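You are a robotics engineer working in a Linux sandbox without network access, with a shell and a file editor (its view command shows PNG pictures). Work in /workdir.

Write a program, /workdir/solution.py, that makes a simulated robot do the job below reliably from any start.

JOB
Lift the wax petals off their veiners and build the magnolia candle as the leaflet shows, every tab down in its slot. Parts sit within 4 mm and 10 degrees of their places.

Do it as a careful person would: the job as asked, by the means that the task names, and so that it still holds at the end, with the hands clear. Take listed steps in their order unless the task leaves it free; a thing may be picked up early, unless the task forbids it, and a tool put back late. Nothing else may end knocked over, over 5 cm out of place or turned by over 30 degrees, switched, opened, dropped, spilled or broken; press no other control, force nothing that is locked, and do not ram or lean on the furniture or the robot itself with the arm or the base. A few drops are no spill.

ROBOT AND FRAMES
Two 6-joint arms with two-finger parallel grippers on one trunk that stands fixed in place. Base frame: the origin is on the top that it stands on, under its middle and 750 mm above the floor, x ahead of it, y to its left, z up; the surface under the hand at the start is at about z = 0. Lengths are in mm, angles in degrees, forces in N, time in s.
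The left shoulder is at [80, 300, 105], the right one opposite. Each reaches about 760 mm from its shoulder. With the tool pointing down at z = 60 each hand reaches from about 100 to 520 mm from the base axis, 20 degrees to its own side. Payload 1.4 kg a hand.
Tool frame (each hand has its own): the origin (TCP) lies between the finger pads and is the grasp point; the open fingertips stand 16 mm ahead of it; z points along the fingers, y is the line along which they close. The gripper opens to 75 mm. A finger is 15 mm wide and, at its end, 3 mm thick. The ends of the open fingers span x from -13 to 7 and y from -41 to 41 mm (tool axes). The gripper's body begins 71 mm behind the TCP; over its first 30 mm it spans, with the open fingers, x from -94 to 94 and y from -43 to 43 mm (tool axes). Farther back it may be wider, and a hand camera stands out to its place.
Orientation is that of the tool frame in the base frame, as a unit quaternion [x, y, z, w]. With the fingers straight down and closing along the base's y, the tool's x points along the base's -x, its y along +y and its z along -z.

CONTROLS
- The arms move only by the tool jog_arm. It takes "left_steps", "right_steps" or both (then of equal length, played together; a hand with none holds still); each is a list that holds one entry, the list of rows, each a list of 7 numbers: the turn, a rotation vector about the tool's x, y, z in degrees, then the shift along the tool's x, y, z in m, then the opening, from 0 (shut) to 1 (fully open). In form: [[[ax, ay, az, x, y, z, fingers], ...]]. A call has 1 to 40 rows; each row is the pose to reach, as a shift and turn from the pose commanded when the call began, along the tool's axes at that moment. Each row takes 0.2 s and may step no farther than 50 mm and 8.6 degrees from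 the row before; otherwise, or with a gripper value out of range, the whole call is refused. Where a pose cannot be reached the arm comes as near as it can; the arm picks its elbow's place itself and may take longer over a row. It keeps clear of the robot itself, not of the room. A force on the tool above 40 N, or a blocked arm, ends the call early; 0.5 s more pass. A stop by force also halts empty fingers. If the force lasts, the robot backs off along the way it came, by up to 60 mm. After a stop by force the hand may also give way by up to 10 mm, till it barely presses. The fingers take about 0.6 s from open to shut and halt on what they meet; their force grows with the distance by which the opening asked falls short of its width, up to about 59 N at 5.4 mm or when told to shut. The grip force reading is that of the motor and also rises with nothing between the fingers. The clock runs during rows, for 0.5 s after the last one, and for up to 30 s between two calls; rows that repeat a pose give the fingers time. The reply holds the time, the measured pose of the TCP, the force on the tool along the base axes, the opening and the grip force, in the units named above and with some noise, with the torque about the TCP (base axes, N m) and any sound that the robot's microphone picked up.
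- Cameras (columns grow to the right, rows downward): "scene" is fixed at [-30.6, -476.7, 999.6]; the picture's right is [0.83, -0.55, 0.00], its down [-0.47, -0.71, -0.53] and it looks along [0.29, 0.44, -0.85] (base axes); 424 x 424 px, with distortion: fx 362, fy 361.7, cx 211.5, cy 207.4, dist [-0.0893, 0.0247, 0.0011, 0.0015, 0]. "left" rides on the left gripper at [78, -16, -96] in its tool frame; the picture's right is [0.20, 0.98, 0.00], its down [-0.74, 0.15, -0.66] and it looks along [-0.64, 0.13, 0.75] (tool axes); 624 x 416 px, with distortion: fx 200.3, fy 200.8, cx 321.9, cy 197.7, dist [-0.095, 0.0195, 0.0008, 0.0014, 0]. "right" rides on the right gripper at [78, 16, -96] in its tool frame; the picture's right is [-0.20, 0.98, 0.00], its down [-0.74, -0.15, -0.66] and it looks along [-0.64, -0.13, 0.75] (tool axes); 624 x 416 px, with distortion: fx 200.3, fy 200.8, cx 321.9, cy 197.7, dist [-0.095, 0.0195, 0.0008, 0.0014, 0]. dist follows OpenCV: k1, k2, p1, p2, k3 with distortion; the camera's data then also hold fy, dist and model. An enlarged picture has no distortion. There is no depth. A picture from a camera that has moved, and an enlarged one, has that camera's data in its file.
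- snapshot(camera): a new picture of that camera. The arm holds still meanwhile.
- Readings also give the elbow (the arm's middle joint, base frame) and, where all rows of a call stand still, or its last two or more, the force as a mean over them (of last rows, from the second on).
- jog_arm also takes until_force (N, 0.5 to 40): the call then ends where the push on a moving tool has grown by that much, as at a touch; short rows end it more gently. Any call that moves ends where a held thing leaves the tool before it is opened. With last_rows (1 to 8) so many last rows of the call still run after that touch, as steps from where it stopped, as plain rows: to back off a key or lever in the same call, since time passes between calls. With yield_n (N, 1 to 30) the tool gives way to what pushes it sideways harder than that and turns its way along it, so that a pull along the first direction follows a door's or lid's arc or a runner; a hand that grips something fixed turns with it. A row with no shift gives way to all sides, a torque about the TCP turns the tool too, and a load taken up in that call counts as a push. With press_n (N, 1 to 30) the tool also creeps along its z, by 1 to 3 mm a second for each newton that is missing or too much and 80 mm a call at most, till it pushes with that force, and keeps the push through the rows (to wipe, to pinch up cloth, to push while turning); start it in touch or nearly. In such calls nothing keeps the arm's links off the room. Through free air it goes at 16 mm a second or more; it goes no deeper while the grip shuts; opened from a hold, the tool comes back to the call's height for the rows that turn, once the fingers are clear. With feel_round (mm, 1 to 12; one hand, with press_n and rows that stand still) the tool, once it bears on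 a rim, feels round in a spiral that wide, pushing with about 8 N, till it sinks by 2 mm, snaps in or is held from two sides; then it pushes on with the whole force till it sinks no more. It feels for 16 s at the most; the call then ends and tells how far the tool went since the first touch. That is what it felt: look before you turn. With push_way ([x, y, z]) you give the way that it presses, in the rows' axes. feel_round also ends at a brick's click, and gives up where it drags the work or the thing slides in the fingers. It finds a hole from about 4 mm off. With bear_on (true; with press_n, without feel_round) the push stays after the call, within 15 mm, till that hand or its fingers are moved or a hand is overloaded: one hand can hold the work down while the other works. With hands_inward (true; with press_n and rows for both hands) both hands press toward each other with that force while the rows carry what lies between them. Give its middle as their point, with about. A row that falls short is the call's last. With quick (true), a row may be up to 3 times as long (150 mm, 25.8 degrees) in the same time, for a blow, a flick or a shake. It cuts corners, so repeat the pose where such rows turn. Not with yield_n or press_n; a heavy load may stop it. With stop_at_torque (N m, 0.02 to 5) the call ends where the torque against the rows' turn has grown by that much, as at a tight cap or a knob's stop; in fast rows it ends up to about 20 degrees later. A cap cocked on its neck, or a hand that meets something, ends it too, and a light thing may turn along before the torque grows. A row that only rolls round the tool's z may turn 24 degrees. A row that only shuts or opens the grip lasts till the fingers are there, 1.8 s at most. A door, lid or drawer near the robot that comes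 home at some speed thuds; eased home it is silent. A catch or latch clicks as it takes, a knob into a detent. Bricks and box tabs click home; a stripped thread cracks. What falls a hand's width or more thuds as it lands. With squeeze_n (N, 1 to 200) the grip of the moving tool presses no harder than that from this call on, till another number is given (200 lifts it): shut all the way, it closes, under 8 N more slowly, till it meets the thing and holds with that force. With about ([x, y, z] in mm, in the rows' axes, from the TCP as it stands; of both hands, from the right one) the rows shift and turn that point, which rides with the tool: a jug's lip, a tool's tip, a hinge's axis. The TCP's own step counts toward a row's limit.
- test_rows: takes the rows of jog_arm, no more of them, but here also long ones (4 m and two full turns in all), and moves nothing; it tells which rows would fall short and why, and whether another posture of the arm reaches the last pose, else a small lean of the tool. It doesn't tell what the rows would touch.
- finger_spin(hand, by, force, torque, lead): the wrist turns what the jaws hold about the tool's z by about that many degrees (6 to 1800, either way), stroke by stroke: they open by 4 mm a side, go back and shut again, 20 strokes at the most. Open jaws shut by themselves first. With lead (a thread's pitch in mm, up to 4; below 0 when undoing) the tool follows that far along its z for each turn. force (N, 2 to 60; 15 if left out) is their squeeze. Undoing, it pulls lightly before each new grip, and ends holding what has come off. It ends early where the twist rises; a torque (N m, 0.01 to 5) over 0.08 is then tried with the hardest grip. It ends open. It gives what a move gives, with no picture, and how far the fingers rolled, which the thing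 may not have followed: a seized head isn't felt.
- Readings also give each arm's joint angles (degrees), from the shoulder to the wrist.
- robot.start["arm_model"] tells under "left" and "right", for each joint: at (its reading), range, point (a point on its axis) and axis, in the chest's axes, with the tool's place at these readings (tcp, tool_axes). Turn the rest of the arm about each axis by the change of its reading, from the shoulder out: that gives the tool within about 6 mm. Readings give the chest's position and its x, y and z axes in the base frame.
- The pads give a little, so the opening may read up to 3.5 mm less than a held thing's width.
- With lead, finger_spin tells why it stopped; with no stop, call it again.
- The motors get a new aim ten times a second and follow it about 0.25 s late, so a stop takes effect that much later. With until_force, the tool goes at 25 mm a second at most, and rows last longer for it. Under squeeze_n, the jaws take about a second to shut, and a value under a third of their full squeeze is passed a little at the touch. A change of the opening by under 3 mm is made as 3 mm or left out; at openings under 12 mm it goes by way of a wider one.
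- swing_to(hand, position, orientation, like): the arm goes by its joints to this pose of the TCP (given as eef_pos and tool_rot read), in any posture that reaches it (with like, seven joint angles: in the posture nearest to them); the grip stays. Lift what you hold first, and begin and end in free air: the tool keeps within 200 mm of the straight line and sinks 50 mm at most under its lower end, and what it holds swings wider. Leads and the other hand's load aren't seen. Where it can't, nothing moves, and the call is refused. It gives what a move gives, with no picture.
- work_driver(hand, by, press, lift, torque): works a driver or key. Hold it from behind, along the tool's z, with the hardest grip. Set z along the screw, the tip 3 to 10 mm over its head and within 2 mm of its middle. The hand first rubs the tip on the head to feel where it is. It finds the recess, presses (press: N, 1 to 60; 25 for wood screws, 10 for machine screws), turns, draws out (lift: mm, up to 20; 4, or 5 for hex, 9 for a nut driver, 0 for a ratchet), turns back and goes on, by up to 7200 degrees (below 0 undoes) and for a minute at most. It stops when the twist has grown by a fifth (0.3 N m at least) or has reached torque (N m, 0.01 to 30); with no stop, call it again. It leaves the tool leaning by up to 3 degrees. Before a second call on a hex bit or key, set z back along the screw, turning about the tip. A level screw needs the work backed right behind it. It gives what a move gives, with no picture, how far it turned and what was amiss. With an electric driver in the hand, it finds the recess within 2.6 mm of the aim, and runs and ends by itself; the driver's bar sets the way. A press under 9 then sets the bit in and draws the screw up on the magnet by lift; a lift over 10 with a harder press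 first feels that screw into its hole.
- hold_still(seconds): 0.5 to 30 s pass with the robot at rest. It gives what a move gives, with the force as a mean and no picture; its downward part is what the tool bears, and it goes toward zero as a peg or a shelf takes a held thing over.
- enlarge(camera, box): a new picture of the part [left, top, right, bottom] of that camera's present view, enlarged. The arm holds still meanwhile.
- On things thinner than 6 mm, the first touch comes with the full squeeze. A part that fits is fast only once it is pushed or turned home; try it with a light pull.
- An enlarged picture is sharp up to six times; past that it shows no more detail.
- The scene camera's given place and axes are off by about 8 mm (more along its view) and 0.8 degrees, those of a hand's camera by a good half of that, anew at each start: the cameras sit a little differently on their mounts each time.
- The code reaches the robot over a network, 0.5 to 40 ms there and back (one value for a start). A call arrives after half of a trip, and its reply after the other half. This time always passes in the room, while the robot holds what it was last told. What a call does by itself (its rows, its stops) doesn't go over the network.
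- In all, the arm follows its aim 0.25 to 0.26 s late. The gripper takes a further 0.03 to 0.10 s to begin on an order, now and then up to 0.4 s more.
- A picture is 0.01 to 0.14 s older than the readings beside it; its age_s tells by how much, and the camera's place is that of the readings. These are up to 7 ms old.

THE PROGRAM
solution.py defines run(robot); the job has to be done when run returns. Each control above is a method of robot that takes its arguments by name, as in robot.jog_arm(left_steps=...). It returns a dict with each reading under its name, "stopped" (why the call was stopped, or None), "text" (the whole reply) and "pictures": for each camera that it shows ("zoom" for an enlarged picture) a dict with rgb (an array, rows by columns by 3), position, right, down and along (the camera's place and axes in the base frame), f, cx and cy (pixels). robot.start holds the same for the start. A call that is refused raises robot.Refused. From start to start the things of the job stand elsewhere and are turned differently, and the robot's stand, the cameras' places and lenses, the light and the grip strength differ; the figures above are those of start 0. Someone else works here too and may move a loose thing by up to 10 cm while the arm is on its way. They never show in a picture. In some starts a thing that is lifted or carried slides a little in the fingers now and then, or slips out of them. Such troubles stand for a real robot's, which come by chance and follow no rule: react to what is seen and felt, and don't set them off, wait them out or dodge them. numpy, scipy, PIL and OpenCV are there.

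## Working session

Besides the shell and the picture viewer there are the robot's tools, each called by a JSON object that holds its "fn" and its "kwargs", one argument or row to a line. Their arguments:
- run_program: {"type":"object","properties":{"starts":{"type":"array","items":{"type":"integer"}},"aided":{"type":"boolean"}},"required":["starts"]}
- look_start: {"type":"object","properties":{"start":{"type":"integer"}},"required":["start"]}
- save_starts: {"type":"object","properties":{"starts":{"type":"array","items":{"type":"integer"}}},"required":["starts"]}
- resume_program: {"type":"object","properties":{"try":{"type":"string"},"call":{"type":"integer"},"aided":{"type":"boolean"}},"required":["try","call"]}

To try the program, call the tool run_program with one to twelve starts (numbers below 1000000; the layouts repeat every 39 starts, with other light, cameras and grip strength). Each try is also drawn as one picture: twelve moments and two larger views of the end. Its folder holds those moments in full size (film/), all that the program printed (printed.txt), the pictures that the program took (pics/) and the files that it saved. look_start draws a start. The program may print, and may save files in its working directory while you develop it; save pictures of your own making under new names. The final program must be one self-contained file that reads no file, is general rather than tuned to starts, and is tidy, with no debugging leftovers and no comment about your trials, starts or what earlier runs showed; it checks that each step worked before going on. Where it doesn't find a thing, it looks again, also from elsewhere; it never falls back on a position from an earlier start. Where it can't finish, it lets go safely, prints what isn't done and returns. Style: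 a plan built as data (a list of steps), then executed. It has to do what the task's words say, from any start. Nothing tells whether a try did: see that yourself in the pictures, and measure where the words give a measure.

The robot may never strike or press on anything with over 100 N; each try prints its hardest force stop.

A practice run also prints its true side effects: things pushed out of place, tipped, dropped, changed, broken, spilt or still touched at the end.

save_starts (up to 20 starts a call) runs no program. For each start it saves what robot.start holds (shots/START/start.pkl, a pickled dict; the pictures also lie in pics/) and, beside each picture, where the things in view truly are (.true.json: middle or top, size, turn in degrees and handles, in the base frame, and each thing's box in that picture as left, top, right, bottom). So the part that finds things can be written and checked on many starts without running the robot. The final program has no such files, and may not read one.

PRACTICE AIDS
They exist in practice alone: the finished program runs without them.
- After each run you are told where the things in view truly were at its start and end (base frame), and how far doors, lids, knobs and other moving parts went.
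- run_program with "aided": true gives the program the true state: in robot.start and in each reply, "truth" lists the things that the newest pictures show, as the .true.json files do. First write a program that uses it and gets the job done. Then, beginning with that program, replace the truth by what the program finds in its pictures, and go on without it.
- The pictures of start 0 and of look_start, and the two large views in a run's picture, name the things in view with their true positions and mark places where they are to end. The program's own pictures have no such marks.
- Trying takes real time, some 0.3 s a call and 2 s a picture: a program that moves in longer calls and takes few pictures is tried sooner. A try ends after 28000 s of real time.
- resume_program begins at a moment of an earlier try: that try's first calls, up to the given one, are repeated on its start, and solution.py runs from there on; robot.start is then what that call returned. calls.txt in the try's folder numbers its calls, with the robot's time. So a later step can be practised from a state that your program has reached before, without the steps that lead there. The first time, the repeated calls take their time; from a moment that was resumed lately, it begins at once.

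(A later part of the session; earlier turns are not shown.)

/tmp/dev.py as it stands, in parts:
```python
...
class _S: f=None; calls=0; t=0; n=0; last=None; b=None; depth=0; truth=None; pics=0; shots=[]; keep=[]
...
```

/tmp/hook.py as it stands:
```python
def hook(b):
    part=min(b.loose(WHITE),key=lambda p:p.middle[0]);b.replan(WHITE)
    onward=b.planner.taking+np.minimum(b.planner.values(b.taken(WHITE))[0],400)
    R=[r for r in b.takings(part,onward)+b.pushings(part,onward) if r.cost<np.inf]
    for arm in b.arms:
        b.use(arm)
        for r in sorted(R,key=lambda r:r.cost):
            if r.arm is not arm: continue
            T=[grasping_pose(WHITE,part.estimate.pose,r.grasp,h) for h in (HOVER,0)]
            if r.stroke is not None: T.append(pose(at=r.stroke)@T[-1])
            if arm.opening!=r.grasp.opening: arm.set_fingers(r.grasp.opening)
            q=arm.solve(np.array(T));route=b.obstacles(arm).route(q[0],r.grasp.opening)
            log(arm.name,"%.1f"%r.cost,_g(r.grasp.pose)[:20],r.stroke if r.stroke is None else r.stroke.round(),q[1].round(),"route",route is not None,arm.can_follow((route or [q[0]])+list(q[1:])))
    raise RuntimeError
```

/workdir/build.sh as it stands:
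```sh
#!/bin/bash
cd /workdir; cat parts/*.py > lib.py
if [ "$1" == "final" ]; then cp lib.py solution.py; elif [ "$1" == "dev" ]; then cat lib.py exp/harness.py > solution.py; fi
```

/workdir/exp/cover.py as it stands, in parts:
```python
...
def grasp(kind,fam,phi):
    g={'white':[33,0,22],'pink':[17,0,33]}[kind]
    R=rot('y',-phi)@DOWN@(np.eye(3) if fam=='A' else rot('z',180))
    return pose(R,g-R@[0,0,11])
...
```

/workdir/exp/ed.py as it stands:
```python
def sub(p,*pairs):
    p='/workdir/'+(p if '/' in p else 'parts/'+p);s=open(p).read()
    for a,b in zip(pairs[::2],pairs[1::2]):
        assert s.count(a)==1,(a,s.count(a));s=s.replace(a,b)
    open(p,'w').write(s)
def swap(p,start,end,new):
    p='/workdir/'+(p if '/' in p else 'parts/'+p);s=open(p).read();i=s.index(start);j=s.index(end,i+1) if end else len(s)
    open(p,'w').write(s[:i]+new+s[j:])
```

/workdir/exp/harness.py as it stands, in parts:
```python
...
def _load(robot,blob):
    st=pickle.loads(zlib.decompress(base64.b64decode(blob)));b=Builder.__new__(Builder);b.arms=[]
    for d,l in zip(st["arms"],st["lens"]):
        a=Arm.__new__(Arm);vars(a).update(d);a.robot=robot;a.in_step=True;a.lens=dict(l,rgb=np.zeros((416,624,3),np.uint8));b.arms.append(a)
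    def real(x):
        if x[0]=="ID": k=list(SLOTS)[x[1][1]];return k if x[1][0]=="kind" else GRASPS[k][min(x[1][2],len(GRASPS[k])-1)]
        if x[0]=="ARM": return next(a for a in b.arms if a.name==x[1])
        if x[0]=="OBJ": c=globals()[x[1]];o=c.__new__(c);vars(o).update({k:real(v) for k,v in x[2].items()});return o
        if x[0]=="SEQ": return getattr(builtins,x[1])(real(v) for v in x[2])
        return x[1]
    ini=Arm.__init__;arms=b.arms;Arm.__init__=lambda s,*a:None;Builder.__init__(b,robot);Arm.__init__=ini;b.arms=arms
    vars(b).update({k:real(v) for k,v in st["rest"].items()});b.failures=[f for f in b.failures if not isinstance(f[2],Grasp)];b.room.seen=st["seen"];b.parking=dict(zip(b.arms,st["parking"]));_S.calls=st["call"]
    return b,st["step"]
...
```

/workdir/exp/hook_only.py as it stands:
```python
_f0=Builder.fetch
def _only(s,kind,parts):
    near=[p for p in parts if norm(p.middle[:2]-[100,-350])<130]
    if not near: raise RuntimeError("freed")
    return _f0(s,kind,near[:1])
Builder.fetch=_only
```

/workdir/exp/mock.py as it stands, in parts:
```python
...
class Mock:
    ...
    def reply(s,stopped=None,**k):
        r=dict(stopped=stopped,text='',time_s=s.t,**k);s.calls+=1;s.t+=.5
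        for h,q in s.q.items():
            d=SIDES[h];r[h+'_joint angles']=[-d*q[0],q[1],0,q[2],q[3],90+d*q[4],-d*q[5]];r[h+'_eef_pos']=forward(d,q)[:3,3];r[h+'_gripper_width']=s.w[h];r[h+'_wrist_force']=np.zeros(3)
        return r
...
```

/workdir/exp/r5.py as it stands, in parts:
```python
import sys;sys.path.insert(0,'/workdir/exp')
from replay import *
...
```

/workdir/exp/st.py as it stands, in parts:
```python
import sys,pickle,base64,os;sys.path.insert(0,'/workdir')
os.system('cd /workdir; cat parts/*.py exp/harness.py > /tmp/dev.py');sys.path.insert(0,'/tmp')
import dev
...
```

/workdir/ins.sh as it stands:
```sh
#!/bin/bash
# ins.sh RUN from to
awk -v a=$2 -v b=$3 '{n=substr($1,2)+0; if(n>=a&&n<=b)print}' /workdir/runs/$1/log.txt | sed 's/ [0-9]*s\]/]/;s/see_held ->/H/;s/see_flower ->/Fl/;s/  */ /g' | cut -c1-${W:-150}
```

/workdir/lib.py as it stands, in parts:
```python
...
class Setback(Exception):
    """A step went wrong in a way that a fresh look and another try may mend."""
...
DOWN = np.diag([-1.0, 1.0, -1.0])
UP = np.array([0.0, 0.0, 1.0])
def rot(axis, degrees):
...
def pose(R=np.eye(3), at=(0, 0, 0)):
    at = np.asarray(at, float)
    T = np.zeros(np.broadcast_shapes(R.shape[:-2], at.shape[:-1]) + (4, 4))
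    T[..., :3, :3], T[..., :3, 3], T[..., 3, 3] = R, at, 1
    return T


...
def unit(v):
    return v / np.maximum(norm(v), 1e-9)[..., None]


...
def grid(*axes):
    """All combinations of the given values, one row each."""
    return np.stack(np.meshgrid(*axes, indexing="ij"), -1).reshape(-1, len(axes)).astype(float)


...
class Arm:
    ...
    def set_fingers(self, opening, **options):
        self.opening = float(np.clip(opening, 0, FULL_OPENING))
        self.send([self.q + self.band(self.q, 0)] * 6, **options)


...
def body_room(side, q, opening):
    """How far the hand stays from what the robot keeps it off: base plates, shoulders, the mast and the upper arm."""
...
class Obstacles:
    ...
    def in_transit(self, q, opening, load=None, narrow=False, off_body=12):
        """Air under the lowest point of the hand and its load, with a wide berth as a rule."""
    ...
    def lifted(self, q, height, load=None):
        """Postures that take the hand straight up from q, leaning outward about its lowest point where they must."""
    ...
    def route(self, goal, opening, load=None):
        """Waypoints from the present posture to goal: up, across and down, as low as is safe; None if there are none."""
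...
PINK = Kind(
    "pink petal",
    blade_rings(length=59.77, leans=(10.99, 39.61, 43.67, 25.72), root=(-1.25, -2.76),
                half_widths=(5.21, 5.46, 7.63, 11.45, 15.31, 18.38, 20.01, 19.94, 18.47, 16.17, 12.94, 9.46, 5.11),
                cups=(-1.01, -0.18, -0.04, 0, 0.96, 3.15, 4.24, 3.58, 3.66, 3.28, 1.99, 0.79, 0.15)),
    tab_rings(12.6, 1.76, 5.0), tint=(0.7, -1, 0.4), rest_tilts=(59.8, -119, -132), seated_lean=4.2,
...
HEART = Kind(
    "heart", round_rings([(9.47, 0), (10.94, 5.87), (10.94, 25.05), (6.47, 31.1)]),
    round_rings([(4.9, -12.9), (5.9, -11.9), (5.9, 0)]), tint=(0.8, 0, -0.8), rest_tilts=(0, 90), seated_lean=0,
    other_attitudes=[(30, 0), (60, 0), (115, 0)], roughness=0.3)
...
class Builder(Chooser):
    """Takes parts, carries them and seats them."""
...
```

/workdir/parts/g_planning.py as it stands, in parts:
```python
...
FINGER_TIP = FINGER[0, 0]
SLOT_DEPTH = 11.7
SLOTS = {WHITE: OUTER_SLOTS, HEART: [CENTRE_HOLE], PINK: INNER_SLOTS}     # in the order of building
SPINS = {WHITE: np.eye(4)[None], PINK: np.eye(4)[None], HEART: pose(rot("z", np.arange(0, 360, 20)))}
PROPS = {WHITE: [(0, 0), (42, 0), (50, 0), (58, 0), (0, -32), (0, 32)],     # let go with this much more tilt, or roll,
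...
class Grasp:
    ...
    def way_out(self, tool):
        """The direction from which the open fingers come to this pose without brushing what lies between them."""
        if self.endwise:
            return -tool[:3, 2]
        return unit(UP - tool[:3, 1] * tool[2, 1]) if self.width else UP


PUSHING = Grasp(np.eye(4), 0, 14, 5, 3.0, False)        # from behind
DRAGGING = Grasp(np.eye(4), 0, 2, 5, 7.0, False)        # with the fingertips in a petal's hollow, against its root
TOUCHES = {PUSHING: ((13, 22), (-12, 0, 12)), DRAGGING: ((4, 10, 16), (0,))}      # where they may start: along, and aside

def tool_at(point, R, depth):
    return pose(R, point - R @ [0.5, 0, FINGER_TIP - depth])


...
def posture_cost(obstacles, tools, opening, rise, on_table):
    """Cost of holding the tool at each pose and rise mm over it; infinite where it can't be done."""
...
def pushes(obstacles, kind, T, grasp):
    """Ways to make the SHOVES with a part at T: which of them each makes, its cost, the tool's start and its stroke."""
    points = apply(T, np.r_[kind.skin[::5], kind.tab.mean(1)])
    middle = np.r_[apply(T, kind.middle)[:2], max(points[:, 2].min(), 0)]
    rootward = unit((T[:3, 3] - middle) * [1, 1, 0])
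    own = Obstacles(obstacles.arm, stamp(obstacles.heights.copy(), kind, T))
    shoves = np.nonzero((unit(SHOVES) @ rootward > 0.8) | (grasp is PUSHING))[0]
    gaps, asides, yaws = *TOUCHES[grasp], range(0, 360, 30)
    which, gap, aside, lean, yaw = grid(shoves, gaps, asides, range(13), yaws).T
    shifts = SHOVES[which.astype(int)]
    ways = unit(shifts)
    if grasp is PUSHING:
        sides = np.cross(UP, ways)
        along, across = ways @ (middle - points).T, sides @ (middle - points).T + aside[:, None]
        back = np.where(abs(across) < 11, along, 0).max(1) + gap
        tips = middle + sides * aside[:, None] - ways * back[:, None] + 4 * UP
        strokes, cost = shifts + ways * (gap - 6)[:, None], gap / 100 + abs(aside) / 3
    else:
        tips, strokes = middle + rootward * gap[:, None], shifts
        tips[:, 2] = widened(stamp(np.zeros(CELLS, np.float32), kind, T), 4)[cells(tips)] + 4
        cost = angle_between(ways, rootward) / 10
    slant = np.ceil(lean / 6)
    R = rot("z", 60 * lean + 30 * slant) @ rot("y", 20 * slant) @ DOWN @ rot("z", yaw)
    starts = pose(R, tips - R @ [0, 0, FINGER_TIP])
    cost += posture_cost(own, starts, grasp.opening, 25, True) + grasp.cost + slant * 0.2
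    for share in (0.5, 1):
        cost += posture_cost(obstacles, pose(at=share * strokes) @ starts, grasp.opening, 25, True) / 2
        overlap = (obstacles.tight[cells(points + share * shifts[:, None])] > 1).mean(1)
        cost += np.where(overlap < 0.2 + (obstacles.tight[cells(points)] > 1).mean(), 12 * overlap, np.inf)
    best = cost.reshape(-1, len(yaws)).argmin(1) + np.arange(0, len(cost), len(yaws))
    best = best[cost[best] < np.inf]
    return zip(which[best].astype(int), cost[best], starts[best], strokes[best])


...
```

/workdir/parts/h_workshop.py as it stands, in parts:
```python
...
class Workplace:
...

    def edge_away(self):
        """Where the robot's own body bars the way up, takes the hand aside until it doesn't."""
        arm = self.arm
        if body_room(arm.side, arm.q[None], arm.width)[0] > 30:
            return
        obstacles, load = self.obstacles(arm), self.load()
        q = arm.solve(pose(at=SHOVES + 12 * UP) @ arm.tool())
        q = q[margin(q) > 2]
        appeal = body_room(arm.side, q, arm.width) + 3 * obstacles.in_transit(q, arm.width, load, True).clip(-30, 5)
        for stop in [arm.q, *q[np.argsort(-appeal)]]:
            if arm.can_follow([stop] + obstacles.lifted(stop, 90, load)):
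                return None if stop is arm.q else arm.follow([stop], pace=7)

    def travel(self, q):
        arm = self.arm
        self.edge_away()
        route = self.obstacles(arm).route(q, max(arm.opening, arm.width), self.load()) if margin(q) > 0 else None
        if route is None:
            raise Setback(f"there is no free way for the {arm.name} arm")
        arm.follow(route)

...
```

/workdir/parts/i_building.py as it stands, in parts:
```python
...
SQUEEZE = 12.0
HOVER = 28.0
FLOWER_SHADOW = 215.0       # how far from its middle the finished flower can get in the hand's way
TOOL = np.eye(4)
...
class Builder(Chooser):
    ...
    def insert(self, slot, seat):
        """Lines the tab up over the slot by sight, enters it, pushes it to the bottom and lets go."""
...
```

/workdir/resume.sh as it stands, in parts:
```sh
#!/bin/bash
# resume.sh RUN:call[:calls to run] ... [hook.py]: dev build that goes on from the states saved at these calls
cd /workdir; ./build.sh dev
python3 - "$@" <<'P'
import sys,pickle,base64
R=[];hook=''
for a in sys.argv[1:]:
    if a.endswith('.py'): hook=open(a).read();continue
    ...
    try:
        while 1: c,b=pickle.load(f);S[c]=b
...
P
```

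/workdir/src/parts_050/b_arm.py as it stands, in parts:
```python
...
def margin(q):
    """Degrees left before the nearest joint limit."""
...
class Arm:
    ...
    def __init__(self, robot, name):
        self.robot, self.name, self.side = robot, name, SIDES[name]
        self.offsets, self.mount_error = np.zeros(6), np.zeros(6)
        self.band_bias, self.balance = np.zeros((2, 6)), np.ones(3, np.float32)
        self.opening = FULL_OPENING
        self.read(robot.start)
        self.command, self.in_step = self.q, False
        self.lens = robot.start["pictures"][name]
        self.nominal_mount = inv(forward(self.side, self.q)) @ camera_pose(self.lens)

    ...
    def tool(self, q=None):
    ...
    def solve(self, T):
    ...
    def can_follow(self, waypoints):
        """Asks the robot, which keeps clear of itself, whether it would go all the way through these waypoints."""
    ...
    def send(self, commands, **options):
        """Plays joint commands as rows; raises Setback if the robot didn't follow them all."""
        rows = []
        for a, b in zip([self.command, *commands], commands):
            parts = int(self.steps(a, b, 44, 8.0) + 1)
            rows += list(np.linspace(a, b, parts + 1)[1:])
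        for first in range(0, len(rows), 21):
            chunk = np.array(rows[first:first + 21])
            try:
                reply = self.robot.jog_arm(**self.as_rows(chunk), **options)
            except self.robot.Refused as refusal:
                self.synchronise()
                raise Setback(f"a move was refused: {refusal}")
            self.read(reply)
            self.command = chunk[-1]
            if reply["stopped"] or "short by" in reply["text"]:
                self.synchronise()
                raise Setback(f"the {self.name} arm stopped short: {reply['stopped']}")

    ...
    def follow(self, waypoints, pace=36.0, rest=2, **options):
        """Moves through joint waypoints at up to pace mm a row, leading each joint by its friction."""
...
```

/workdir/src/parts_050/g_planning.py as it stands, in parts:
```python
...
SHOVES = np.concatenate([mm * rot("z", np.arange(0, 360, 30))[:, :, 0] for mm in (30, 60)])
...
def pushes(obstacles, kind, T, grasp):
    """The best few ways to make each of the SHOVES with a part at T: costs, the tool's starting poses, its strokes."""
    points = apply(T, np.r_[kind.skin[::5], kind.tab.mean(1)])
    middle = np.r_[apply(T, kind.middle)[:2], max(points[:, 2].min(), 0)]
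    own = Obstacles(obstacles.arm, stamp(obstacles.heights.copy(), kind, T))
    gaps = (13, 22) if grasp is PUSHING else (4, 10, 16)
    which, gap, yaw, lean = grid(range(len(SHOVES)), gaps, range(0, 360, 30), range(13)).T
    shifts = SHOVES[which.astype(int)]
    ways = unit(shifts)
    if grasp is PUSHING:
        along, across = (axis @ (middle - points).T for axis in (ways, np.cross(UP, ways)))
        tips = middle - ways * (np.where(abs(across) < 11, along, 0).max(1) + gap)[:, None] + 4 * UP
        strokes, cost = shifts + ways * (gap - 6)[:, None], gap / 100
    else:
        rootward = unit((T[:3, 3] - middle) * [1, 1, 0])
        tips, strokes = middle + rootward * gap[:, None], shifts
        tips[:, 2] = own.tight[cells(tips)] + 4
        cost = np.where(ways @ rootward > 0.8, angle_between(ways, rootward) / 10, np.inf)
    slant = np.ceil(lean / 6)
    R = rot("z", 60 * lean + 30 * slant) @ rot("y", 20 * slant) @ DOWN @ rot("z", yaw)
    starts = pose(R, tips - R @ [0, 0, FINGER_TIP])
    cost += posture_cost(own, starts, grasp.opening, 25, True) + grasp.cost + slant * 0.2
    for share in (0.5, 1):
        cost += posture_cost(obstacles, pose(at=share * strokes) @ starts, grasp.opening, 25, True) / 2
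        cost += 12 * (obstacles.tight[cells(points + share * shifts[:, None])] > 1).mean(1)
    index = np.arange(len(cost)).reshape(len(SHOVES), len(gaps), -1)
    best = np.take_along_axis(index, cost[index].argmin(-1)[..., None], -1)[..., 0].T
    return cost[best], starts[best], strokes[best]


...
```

```bash
cd /workdir; cat > /tmp/e1.py <<'EOF'
import sys
sys.path.insert(0,'/workdir/exp')
from ed import *
swap('g_planning.py','PUSHING = Grasp','def tool_at','''PUSHING = Grasp(np.eye(4), 0, 14, 5, 3.0, False, endwise=True)      # from behind
DRAGGING = Grasp(np.eye(4), 0, 2, 5, 7.0, False, endwise=True)      # by the fingertips in a petal's hollow


''')
sub('g_planning.py','''    gaps, asides, yaws = *TOUCHES[grasp], range(0, 360, 30)
    which, gap, aside, lean, yaw = grid(shoves, gaps, asides, range(13), yaws).T
''','''    gaps, yaws = (13, 22) if grasp is PUSHING else (4, 10, 16), range(0, 360, 30)
    which, gap, lean, yaw = grid(shoves, gaps, range(13), yaws).T
''','''        sides = np.cross(UP, ways)
        along, across = ways @ (middle - points).T, sides @ (middle - points).T + aside[:, None]
        back = np.where(abs(across) < 11, along, 0).max(1) + gap
        tips = middle + sides * aside[:, None] - ways * back[:, None] + 4 * UP
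        strokes, cost = shifts + ways * (gap - 6)[:, None], gap / 100 + abs(aside) / 3
''','''        along, across = (axis @ (middle - points).T for axis in (ways, np.cross(UP, ways)))
        tips = middle - ways * (np.where(abs(across) < 11, along, 0).max(1) + gap)[:, None] + 4 * UP
        strokes, cost = shifts + ways * (gap - 6)[:, None], gap / 100
''','''        return unit(UP - tool[:3, 1] * tool[2, 1]) if self.width else UP''','''        return unit(UP - tool[:3, 1] * tool[2, 1])''',
'''    cost += posture_cost(own, starts, grasp.opening, 25, True) + grasp.cost + slant * 0.2
''','''    cost += posture_cost(own, starts, grasp.opening, 25, True) + grasp.cost + slant * 0.2
    cost[margin(own.arm.solve(starts @ pose(at=-HOVER * UP))) < 1.5] = np.inf
''','''SLOT_DEPTH = 11.7
''','''SLOT_DEPTH = 11.7
HOVER = 28.0
''')
sub('i_building.py','''HOVER = 28.0
''','')
swap('h_workshop.py','''    def edge_away(self):''','''    def travel(self, q):''','''    def edge_away(self):
        """If the robot has stopped the arm for being too close to its own body, takes the hand aside."""
        arm = self.arm
        if not arm.too_close:
            return
        obstacles, load = self.obstacles(arm), self.load()
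        q = arm.solve(pose(at=SHOVES + 12 * UP) @ arm.tool())
        q = q[margin(q) > 2]
        appeal = body_room(arm.side, q, arm.width) + 3 * obstacles.in_transit(q, arm.width, load, True).clip(-30, 5)
        for stop in q[np.argsort(-appeal)]:
            if arm.can_follow([stop] + obstacles.lifted(stop, 90, load)):
                return arm.follow([stop], pace=7)

''')
sub('b_arm.py','''        self.command, self.in_step = self.q, False
''','''        self.command, self.in_step, self.too_close = self.q, False, False
''','''            self.command = chunk[-1]
''','''            self.command, self.too_close = chunk[-1], "robot's body" in reply["text"]
''')
sub('exp/harness.py','a.in_step=True;','a.in_step=True;a.too_close=False;')
EOF
python3 /tmp/e1.py; ./resume.sh 050_start64:523:260 exp/hook_only.py | tail -1
```

```text
050_start64 [116, 146, 149, 153, 218, 246, 276, 288, 311, 328, 347, 373, 385, 408, 464, 489, 523, 543, 578, 597, 629, 648, 679, 710, 749, 784, 812] resume at call 523
```

{"fn": "resume_program", "kwargs": {
  "try": "050_start64",
  "call": 523,
  "aided": true
}}

```text
start 64: the program ran to its end; ended at 985 s after 37 calls; force stops 0; side effects: none; picture: runs/061_start64/film.png
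truly, at the start (base frame, mm): large white petal middle [219.0, 108.0, 2.0], turned -133.0 degrees; large white petal middle [267.0, 254.0, 8.0], turned 130.0 degrees; large white petal middle [376.0, 419.0, 2.0], turned 157.0 degrees; large white petal middle [354.0, 121.0, 2.0], turned -171.0 degrees; large white petal middle [490.0, 319.0, 2.0], turned 154.0 degrees; small pink petal middle [317.0, -128.0, 2.0], turned -3.0 degrees; small pink petal middle [435.0, -72.0, 2.0], turned 2.0 degrees; small pink petal middle [116.0, -353.0, 2.0], turned 85.0 degrees; small pink petal middle [443.0, -231.0, 2.0], turned -34.0 degrees; small pink petal middle [363.0, -458.0, 2.0], turned 163.0 degrees; yellow candle heart middle [230.0, -466.0, 26.0], turned 47.0 degrees; large casting veiner middle [349.0, 280.0, 19.0], turned 0.0 degrees; peg block middle [345.0, -375.0, 8.0], turned -90.0 degrees; small casting veiner middle [217.0, -345.0, 22.0], turned 0.0 degrees; large casting veiner middle [322.0, 164.0, 19.0], turned -4.0 degrees; large casting veiner middle [224.0, 335.0, 19.0], turned 0.0 degrees
truly, at the end (base frame, mm): large white petal middle [335.0, -41.0, 39.0], turned -36.0 degrees; large white petal middle [266.0, 53.0, 39.0], turned 108.0 degrees; large white petal middle [266.0, -63.0, 39.0], turned -108.0 degrees; large white petal middle [223.0, -5.0, 39.0], turned 180.0 degrees; small pink petal middle [317.0, -128.0, 2.0], turned -3.0 degrees; small pink petal middle [439.0, -323.0, 2.0], turned -118.0 degrees; small pink petal middle [443.0, -231.0, 2.0], turned -34.0 degrees; small pink petal middle [363.0, -458.0, 2.0], turned 163.0 degrees; small casting veiner middle [342.0, -290.0, 22.0], turned 0.0 degrees; small casting veiner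 middle [342.0, -205.0, 22.0], turned 0.0 degrees; large casting veiner middle [224.0, 335.0, 19.0], turned 0.0 degrees; peg block middle [345.0, -375.0, 8.0], turned -90.0 degrees; large casting veiner middle [228.0, 259.0, 19.0], turned 4.0 degrees; large casting veiner middle [350.0, 280.0, 19.0], turned 0.0 degrees; small casting veiner middle [217.0, -260.0, 22.0], turned 0.0 degrees; small casting veiner middle [217.0, -345.0, 22.0], turned 0.0 degrees
n run
    if carry_out(builder, step):
       ~~~~~~~~~^^^^^^^^^^^^^^^
  File "solution.py", line 2407, in carry_out
    _S.step=step.name;return _co(b,step)
                             ~~~^^^^^^^^
  File "solution.py", line 2259, in carry_out
    step.action(builder, *step.arguments)
    ~~~~~~~~~~~^^^^^^^^^^^^^^^^^^^^^^^^^^
  File "solution.py", line 2174, in seat
    self.fetch(kind, self.loose(kind))
    ~~~~~~~~~~^^^^^^^^^^^^^^^^^^^^^^^^
  File "solution.py", line 2430, in _only
    if not near: raise RuntimeError("freed")
                 ^^^^^^^^^^^^^^^^^^^^^^^^^^^
RuntimeError: freed
```

```bash
cd /workdir; W=250 ./ins.sh 061_start64 523 1100 | cut -c1-170 | grep -v "Fl \|see_held\|check_seated\|settle\|would fall short\|measure\|take_stock\|review" | tail -40
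```

```text
[526] choose -> pink petal None [ 98.2 -376.76 11.44] right B phi 56 side 39 at [ 6.05 0.16 22.24] PUSH [ -0. -60. 0.] cost 20.2 left 5.1
[540] inspect -> right pink petal True 0.87 [ 92.65 -412.45 12.92] yaw 79 tilt 60.2 roll 1.5 low 4.86 true [113.0, -387.0, 2.0] yaw 79.0 tilt 59
[542] choose -> pink petal None [ 92.65 -412.45 12.92] right B phi 60 side 20 at [ 2.36 2.41 -9.13] TAB cost 8.7 left 5.1
[549] close_on [-62. -8. 138. 60. -16. 41.] B phi 60 side 20 at [-1.19 2.13 -6.61] F [0.7 0.8 2.8]
[552] H 0.83 w 9.30 B phi 58 side 2 at [-0.34 -0.03 -8.17] F [ 0.8 1.1 -3. ]
[552] set_down [ 439.14 -307.24 7.86] yaw -120 tilt 59.8 roll 0.0
[560] inspect -> right pink petal True 0.87 [ 440.43 -307.98 7.16] yaw -118 tilt 57.7 roll -0.8 low -1.11 true [439.0, -323.0, 2.0] yaw -118.0 tilt 59
[560] Traceback (most recent call last):
[560] END cpu 13 pics 7
```

```bash
cd /workdir; cp -r parts src/parts_061; for r in 39 40 41 42; do grep -h "take_stock heart" runs/050_start$r/log.txt | tail -1; done; ./resume.sh 050_start64:812:22 | tail -1
```

```text
[480 826s] take_stock heart cpu 121 pics 172
[361 595s] take_stock heart cpu 70 pics 130
[385 651s] take_stock heart cpu 81 pics 138
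[363 596s] take_stock heart cpu 87 pics 141
050_start64 [116, 146, 149, 153, 218, 246, 276, 288, 311, 328, 347, 373, 385, 408, 464, 489, 523, 543, 578, 597, 629, 648, 679, 710, 749, 784, 812] resume at call 812
```

{"fn": "resume_program", "kwargs": {
  "try": "050_start64",
  "call": 812,
  "aided": true
}}

```text
start 64: the program ran to its end; ended at 1373 s after 22 calls; force stops 0; side effects: none; picture: runs/062_start64/film.png
truly, at the start (base frame, mm): large white petal middle [219.0, 108.0, 2.0], turned -133.0 degrees; large white petal middle [267.0, 254.0, 8.0], turned 130.0 degrees; large white petal middle [376.0, 419.0, 2.0], turned 157.0 degrees; large white petal middle [354.0, 121.0, 2.0], turned -171.0 degrees; large white petal middle [490.0, 319.0, 2.0], turned 154.0 degrees; small pink petal middle [317.0, -128.0, 2.0], turned -3.0 degrees; small pink petal middle [435.0, -72.0, 2.0], turned 2.0 degrees; small pink petal middle [116.0, -353.0, 2.0], turned 85.0 degrees; small pink petal middle [443.0, -231.0, 2.0], turned -34.0 degrees; small pink petal middle [363.0, -458.0, 2.0], turned 163.0 degrees; yellow candle heart middle [230.0, -466.0, 26.0], turned 47.0 degrees; large casting veiner middle [349.0, 280.0, 19.0], turned 0.0 degrees; peg block middle [345.0, -375.0, 8.0], turned -90.0 degrees; small casting veiner middle [217.0, -345.0, 22.0], turned 0.0 degrees; large casting veiner middle [322.0, 164.0, 19.0], turned -4.0 degrees; large casting veiner middle [224.0, 335.0, 19.0], turned 0.0 degrees
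truly, at the end (base frame, mm): large white petal middle [335.0, -41.0, 39.0], turned -36.0 degrees; large white petal middle [266.0, 53.0, 39.0], turned 108.0 degrees; small pink petal middle [113.0, -365.0, 2.0], turned 66.0 degrees; small casting veiner middle [217.0, -345.0, 22.0], turned 0.0 degrees; small casting veiner middle [217.0, -260.0, 22.0], turned 0.0 degrees; small casting veiner middle [342.0, -290.0, 22.0], turned 0.0 degrees; peg block middle [345.0, -375.0, 8.0], turned -90.0 degrees; small casting veiner middle [217.0, -175.0, 22.0], turned 0.0 degrees; small casting veiner middle [342.0, -205.0, 22.0], turned 0.0 degrees; large casting veiner middle [224.0, 335.0, 19.0], turned 0.0 degrees; large casting veiner middle [228.0, 259.0, 19.0], turned 4.0 degrees; large casting veiner middle [350.0, 280.0, 19.0], turned 0.0 degrees; large casting veiner middle [224.0, 165.0, 19.0], turned 0.0 degrees; flower base middle [285.0, -5.0, 18.0], turned -90.0 degrees; large casting veiner middle [322.0, 164.0, 19.0], turned -3.0 degrees
~~^^^^^^^^^^^^^^^^^^^^^^^^^^^^^^^^^^^^^^^
  File "solution.py", line 1506, in reachable
    arm.set_fingers(opening)
    ~~~~~~~~~~~~~~~^^^^^^^^^
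  File "solution.py", line 322, in set_fingers
    self.send([self.q + self.band(self.q, 0)] * 6, **options)
    ~~~~~~~~~^^^^^^^^^^^^^^^^^^^^^^^^^^^^^^^^^^^^^^^^^^^^^^^^
  File "solution.py", line 243, in send
    reply = self.robot.jog_arm(**self.as_rows(chunk), **options)
  File "solution.py", line 2294, in call
    if _S.calls>LIMIT: raise RuntimeError('call limit')
                       ^^^^^^^^^^^^^^^^^^^^^^^^^^^^^^^^
RuntimeError: call limit
```

```bash
cd /workdir; W=250 ./ins.sh 062_start64 812 1100 | cut -c1-170 | grep -v "Fl \|see_held\|check_seated\|settle\|measure\|take_stock\|review" | head -12
```

```text
[817] EDGE [ 28.63 -52.87 12.11]
[821] inspect -> right pink petal True 0.85 [ 88.02 -387.76 12.59] yaw 67 tilt 60.8 roll 1.6 low 3.96 true [113.0, -365.0, 2.0] yaw 66.0 tilt 59
[823] TEXT right hand would fall short: row 27, 28, 30, 31, 32, 33, 34, 35, 36 (row 27: the arm would meet the robot's body; short by 11.0 mm and 0.0 degrees; another pos
[824] TEXT right hand would fall short: row 27, 28, 29, 36 (row 27: the arm would meet the robot's body; short by 7.0 mm and 6.0 degrees; another posture of the arm reach
[825] TEXT right hand would fall short: row 27, 28, 30, 31, 32, 33, 34 (row 27: the arm would meet the robot's body; short by 10.0 mm and 0.0 degrees; another posture of 
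[826] TEXT right hand would fall short: row 25, 26, 27, 28, 29, 30, 31, 32, 33, 34, 35, 36, 37, 38, 39 (row 25: the arm would meet the robot's body; short by 12.0 mm and 
[827] TEXT right hand would fall short: row 33, 36, 37, 38, 39, 40 (row 33: the arm would meet the robot's body; short by 6.0 mm and 0.0 degrees; another posture of the a
[828] TEXT right hand would fall short: row 30, 31, 32, 33, 34 (row 30: the arm would meet the robot's body; short by 10.0 mm and 0.0 degrees; another posture of the arm 
[829] TEXT right hand would fall short: row 26, 27, 28, 29, 30, 31, 32, 33, 34, 35, 36, 37, 38, 39, 40 (row 26: the arm would meet the robot's body; short by 5.0 mm and 0
[831] TEXT right hand would fall short: row 36, 37, 38, 39, 40 (row 36: the arm would meet the robot's body; short by 15.0 mm and 0.0 degrees; no clear posture reaches th
[833] TEXT right hand would fall short: row 27, 34 (row 27: the arm would meet the robot's body; short by 5.0 mm and 0.0 degrees; another posture of the arm reaches the l
[834] TEXT right hand would fall short: row 37, 38, 39 (row 37: the arm would meet the robot's body; short by 18.0 mm and 0.0 degrees; another posture of the arm reaches 
```

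```bash
cd /workdir; cat > exp/hook_heart.py <<'EOF'
_d0=Builder.deliver
_S.drops=1
def _drop(s,for_slots=True):
    if s.held.kind is not HEART or not _S.drops: return _d0(s,for_slots)
    _S.drops-=1;arm=s.arm
    for rest in s.planner.rests[::13]:
        R=rot("z",np.arange(0,360,30))@rot("y",-35)@DOWN;T=pose(R,rest[:3,3]*[1,1,0]+[0,0,45]);q=arm.solve(T);q=q[margin(q).argmax()]
        if margin(q)>5 and s.obstacles(arm).route(q,21,s.load()): break
    s.travel(q);arm.set_fingers(38);arm.opening=0
    raise Setback("dropped on purpose")
Builder.deliver=_drop
_t0=Builder.take_stock
def _stop(s,kind):
    if kind is PINK: raise RuntimeError("done")
    _t0(s,kind)
Builder.take_stock=_stop
EOF
./resume.sh 050_start40:361:300 exp/hook_heart.py | tail -1; cat resume.sh
```

```text
050_start40 [128, 143, 145, 159, 198, 231, 285, 309, 330, 361, 395, 425, 430, 457, 495, 529, 540, 566, 597, 611, 642, 661] resume at call 361
#!/bin/bash
# resume.sh RUN:call[:calls to run] ... [hook.py]: dev build that goes on from the states saved at these calls
cd /workdir; ./build.sh dev
python3 - "$@" <<'P'
import sys,pickle,base64
R=[];hook=''
for a in sys.argv[1:]:
    if a.endswith('.py'): hook=open(a).read();continue
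    run,call,*n=a.split(':');f=open('/workdir/runs/%s/states.pkl'%run,'rb');S={}
    try:
        while 1: c,b=pickle.load(f);S[c]=b
    except EOFError: pass
    c=max(k for k in S if k<=int(call));print(run,list(S),'resume at call',c);R.append((base64.b64encode(S[c]).decode(),c+int(n[0]) if n else 1200))
open('/workdir/solution.py','a').write('\nRESUME=%r\n'%R+hook)
P
```

{"fn": "resume_program", "kwargs": {
  "try": "050_start40",
  "call": 361,
  "aided": true
}}

```text
start 40: the program ran to its end; ended at 725 s after 76 calls; force stops 0; side effects: none; picture: runs/063_start40/film.png
truly, at the start (base frame, mm): large white petal middle [168.0, 114.0, 2.0], turned 175.0 degrees; large white petal middle [139.0, 198.0, 2.0], turned 155.0 degrees; large white petal middle [168.0, 401.0, 2.0], turned 38.0 degrees; large white petal middle [480.0, 334.0, 2.0], turned 89.0 degrees; large white petal middle [452.0, 145.0, 2.0], turned 121.0 degrees; small pink petal middle [223.0, -61.0, 2.0], turned -167.0 degrees; small pink petal middle [231.0, 15.0, 2.0], turned -96.0 degrees; small pink petal middle [131.0, -182.0, 2.0], turned -81.0 degrees; small pink petal middle [409.0, -66.0, 2.0], turned 20.0 degrees; small pink petal middle [463.0, -398.0, 2.0], turned -65.0 degrees; yellow candle heart middle [253.0, -378.0, 26.0], turned -134.0 degrees; large casting veiner middle [399.0, 330.0, 19.0], turned 0.0 degrees; large casting veiner middle [399.0, 245.0, 19.0], turned 0.0 degrees; peg block middle [395.0, -325.0, 8.0], turned -90.0 degrees; small casting veiner middle [392.0, -240.0, 22.0], turned 0.0 degrees; large casting veiner middle [274.0, 300.0, 19.0], turned 0.0 degrees
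truly, at the end (base frame, mm): large white petal middle [385.0, 81.0, 39.0], turned 36.0 degrees; large white petal middle [273.0, 45.0, 39.0], turned -180.0 degrees; large white petal middle [316.0, -14.0, 39.0], turned -108.0 degrees; large white petal middle [385.0, 9.0, 39.0], turned -36.0 degrees; large white petal middle [316.0, 103.0, 39.0], turned 108.0 degrees; small pink petal middle [223.0, -61.0, 2.0], turned -167.0 degrees; small pink petal middle [219.0, 70.0, 2.0], turned -92.0 degrees; small pink petal middle [409.0, -66.0, 2.0], turned 20.0 degrees; small pink petal middle [463.0, -398.0, 2.0], turned -65.0 degrees; yellow candle heart middle [335.0, 45.0, 50.0], turned 84.0 degrees; flower base middle [335.0, 45.0, 18.0], turned -90.0 degrees; large casting veiner middle [274.0, 215.0, 19.0], turned 0.0 degrees; small casting veiner middle [267.0, -125.0, 22.0], turned 0.0 degrees; small casting veiner middle [392.0, -155.0, 22.0], turned 0.0 degrees; large casting veiner middle [399.0, 245.0, 19.0], turned 0.0 degrees; small casting veiner middle [267.0, -295.0, 22.0], turned 0.0 degrees
seat heart 1 of 1: dropped on purpose
seat heart 1 of 1: the heart has slipped from the fingers
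ion.py", line 2269, in run
    if carry_out(builder, step):
       ~~~~~~~~~^^^^^^^^^^^^^^^
  File "solution.py", line 2407, in carry_out
    _S.step=step.name;return _co(b,step)
                             ~~~^^^^^^^^
  File "solution.py", line 2259, in carry_out
    step.action(builder, *step.arguments)
    ~~~~~~~~~~~^^^^^^^^^^^^^^^^^^^^^^^^^^
  File "solution.py", line 2173, in seat
    self.take_stock(kind)
    ~~~~~~~~~~~~~~~^^^^^^
  File "solution.py", line 2440, in _stop
    if kind is PINK: raise RuntimeError("done")
                     ^^^^^^^^^^^^^^^^^^^^^^^^^^
RuntimeError: done
```

```bash
cd /workdir; W=250 ./ins.sh 063_start40 361 1100 | cut -c1-190 | grep -v "Fl \|settle\|scan\|take_stock\|review" | head -70
```

```text
[362] choose -> heart None [ 256.39 -378.41 12.65] right A phi 0 side 0 at [ 0.47 -0.17 8. ] cost 1.7 left 1.1
[367] measure -> 0.76 [ 254.57 -377.59 12.15] yaw 2 tilt 0.5 roll -0.1 low -0.80
[369] measure -> 0.78 [ 254.7 -377.5 11.93] yaw 2 tilt 0.5 roll -0.2 low -1.01
[371] close_on [-20. -0. 125. 55. -2. -2.] A phi 0 side -0 at [ 0.93 -0.58 8.46] F [-1.1 -0.2 -0.3]
[374] H 0.65 w 20.20 A phi 0 side -0 at [ 1.01 -0.55 8.43] F [-0.8 0. -2.4]
[377] PRINT seat heart 1 of 1: dropped on purpose
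[377] back_off 38.10
[379] insert 0 heart right A phi 0 side -0 at [ 1.01 -0.55 8.43]
[381] PRINT seat heart 1 of 1: the heart has slipped from the fingers
[381] back_off 0.00
[386] check_seated -> white 0 0.90 [0.58 1.86 2.11] ok | white 3 0.88 [0.26 0.12 0.56] ok | white 4 0.89 [-0.08 0.79 0.84] ok | white 1 0.87 [0.53 0.99 0.88] ok | white 2 0.91 [0.8 0.88 0.5 
[390] identify -> [185.99 91.55 28.45] heart 0.61 [189.05 104.11 22.76] yaw -87 tilt 116.3 roll 4.5
[392] inspect -> right heart True 0.69 [190.41 105.61 15.28] yaw -90 tilt 69.6 roll -0.5 low 5.60 true [186.0, 91.0, 11.0] yaw 0.0 tilt 90
[392] choose -> heart None [190.41 105.61 15.28] right B phi 30 side -0 at [ 3.07 -0. 10.69] cost 1.9 left 1.1
[395] measure -> 0.37 [189.73 104.76 10.95] yaw -91 tilt 73.2 roll -1.3 low 1.86
[397] measure -> 0.25 [189.87 106.61 9.76] yaw -91 tilt 76.7 roll -1.6 low 0.47
[399] close_on [ 67. 10. 129. -2. 16. -15.] B phi 30 side 0 at [ 2.59 -0.03 9.79] F [1.1 0.1 0.2]
[402] H 0.56 w 20.20 B phi 35 side -1 at [ 0.92 -0.28 11.1 ] F [-1.3 -0.9 -2.3]
[402] set_down [130. -82. 12.9] yaw 160 tilt -0.0 roll 0.0
[409] inspect -> right heart True 0.59 [135.2 -81.63 12.31] yaw -0 tilt 0.0 roll 0.0 low -0.59 true [132.0, -83.0, 26.0] yaw -119.0 tilt 0
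[409] choose -> heart None [135.2 -81.63 12.31] left A phi 0 side 0 at [0.47 0.17 8. ] cost 1.4 left 1.1
[415] measure -> 0.67 [137.23 -83.02 16.23] yaw -2 tilt 0.2 roll -0.9 low 3.25
[417] measure -> 0.73 [137.56 -83.03 17.24] yaw -3 tilt 0.3 roll -0.9 low 4.26
[418] close_on [-72. 27. 90. 63. -1. -91.] A phi -0 side -0 at [-0.13 0.46 7.87] F [-1.1 -0.5 0.4]
[421] H 0.64 w 20.20 A phi 1 side 0 at [0.31 0.01 7.73] F [-0.4 0.2 -2.1]
[421] insert 0 heart left A phi 1 side 0 at [0.31 0.01 7.73]
[424] H 0.76 w 20.20 A phi 0 side 0 at [0.24 0.06 7.88] foot [ 0.29 0.15 54.24] yaw -160 tilt 0.3 roll -0.5 F [-1.2 0. -1.7]
[426] H 0.56 w 20.20 A phi 1 side 0 at [0.25 0.06 7.91] foot [-0.77 0.53 15.23] yaw -160 tilt -0.1 roll -0.3 F [ 2.4 -2.8 0.3]
[428] H 0.66 w 20.20 A phi 1 side 1 at [0.34 0.12 8.05] foot [1.26 0.49 2.94] yaw -160 tilt 0.5 roll -0.9 F [-1.2 -1.1 0.3]
[430] H 0.70 w 20.20 A phi 1 side 1 at [0.33 0.1 8.12] foot [ 0.6 -0.68 2.42] yaw -160 tilt 0.2 roll -0.6 F [-1.8 1.6 -1. ]
[432] H 0.53 w 20.20 A phi 1 side 1 at [ 0.09 -0.01 8.31] foot [-0.41 -0.21 -2.98] yaw -160 tilt -0.2 roll -1.3 F [-1.3 1.7 -0.3]
[432] enter -> True 0
[434] H 0.52 w 20.20 A phi 1 side 1 at [-0.12 -0.21 8.38] foot [ -0.6 -0.37 -12.93] yaw -160 tilt -0.3 roll -0.2 F [ 2.7 -3.9 1.2]
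[437] check_seated -> heart 0 0.52 [-0.13 0.35 0.52] ok true [335.0, 45.0, 50.0] yaw 84.0 tilt 0
[437] Traceback (most recent call last):
[437] END cpu 7 pics 22
```

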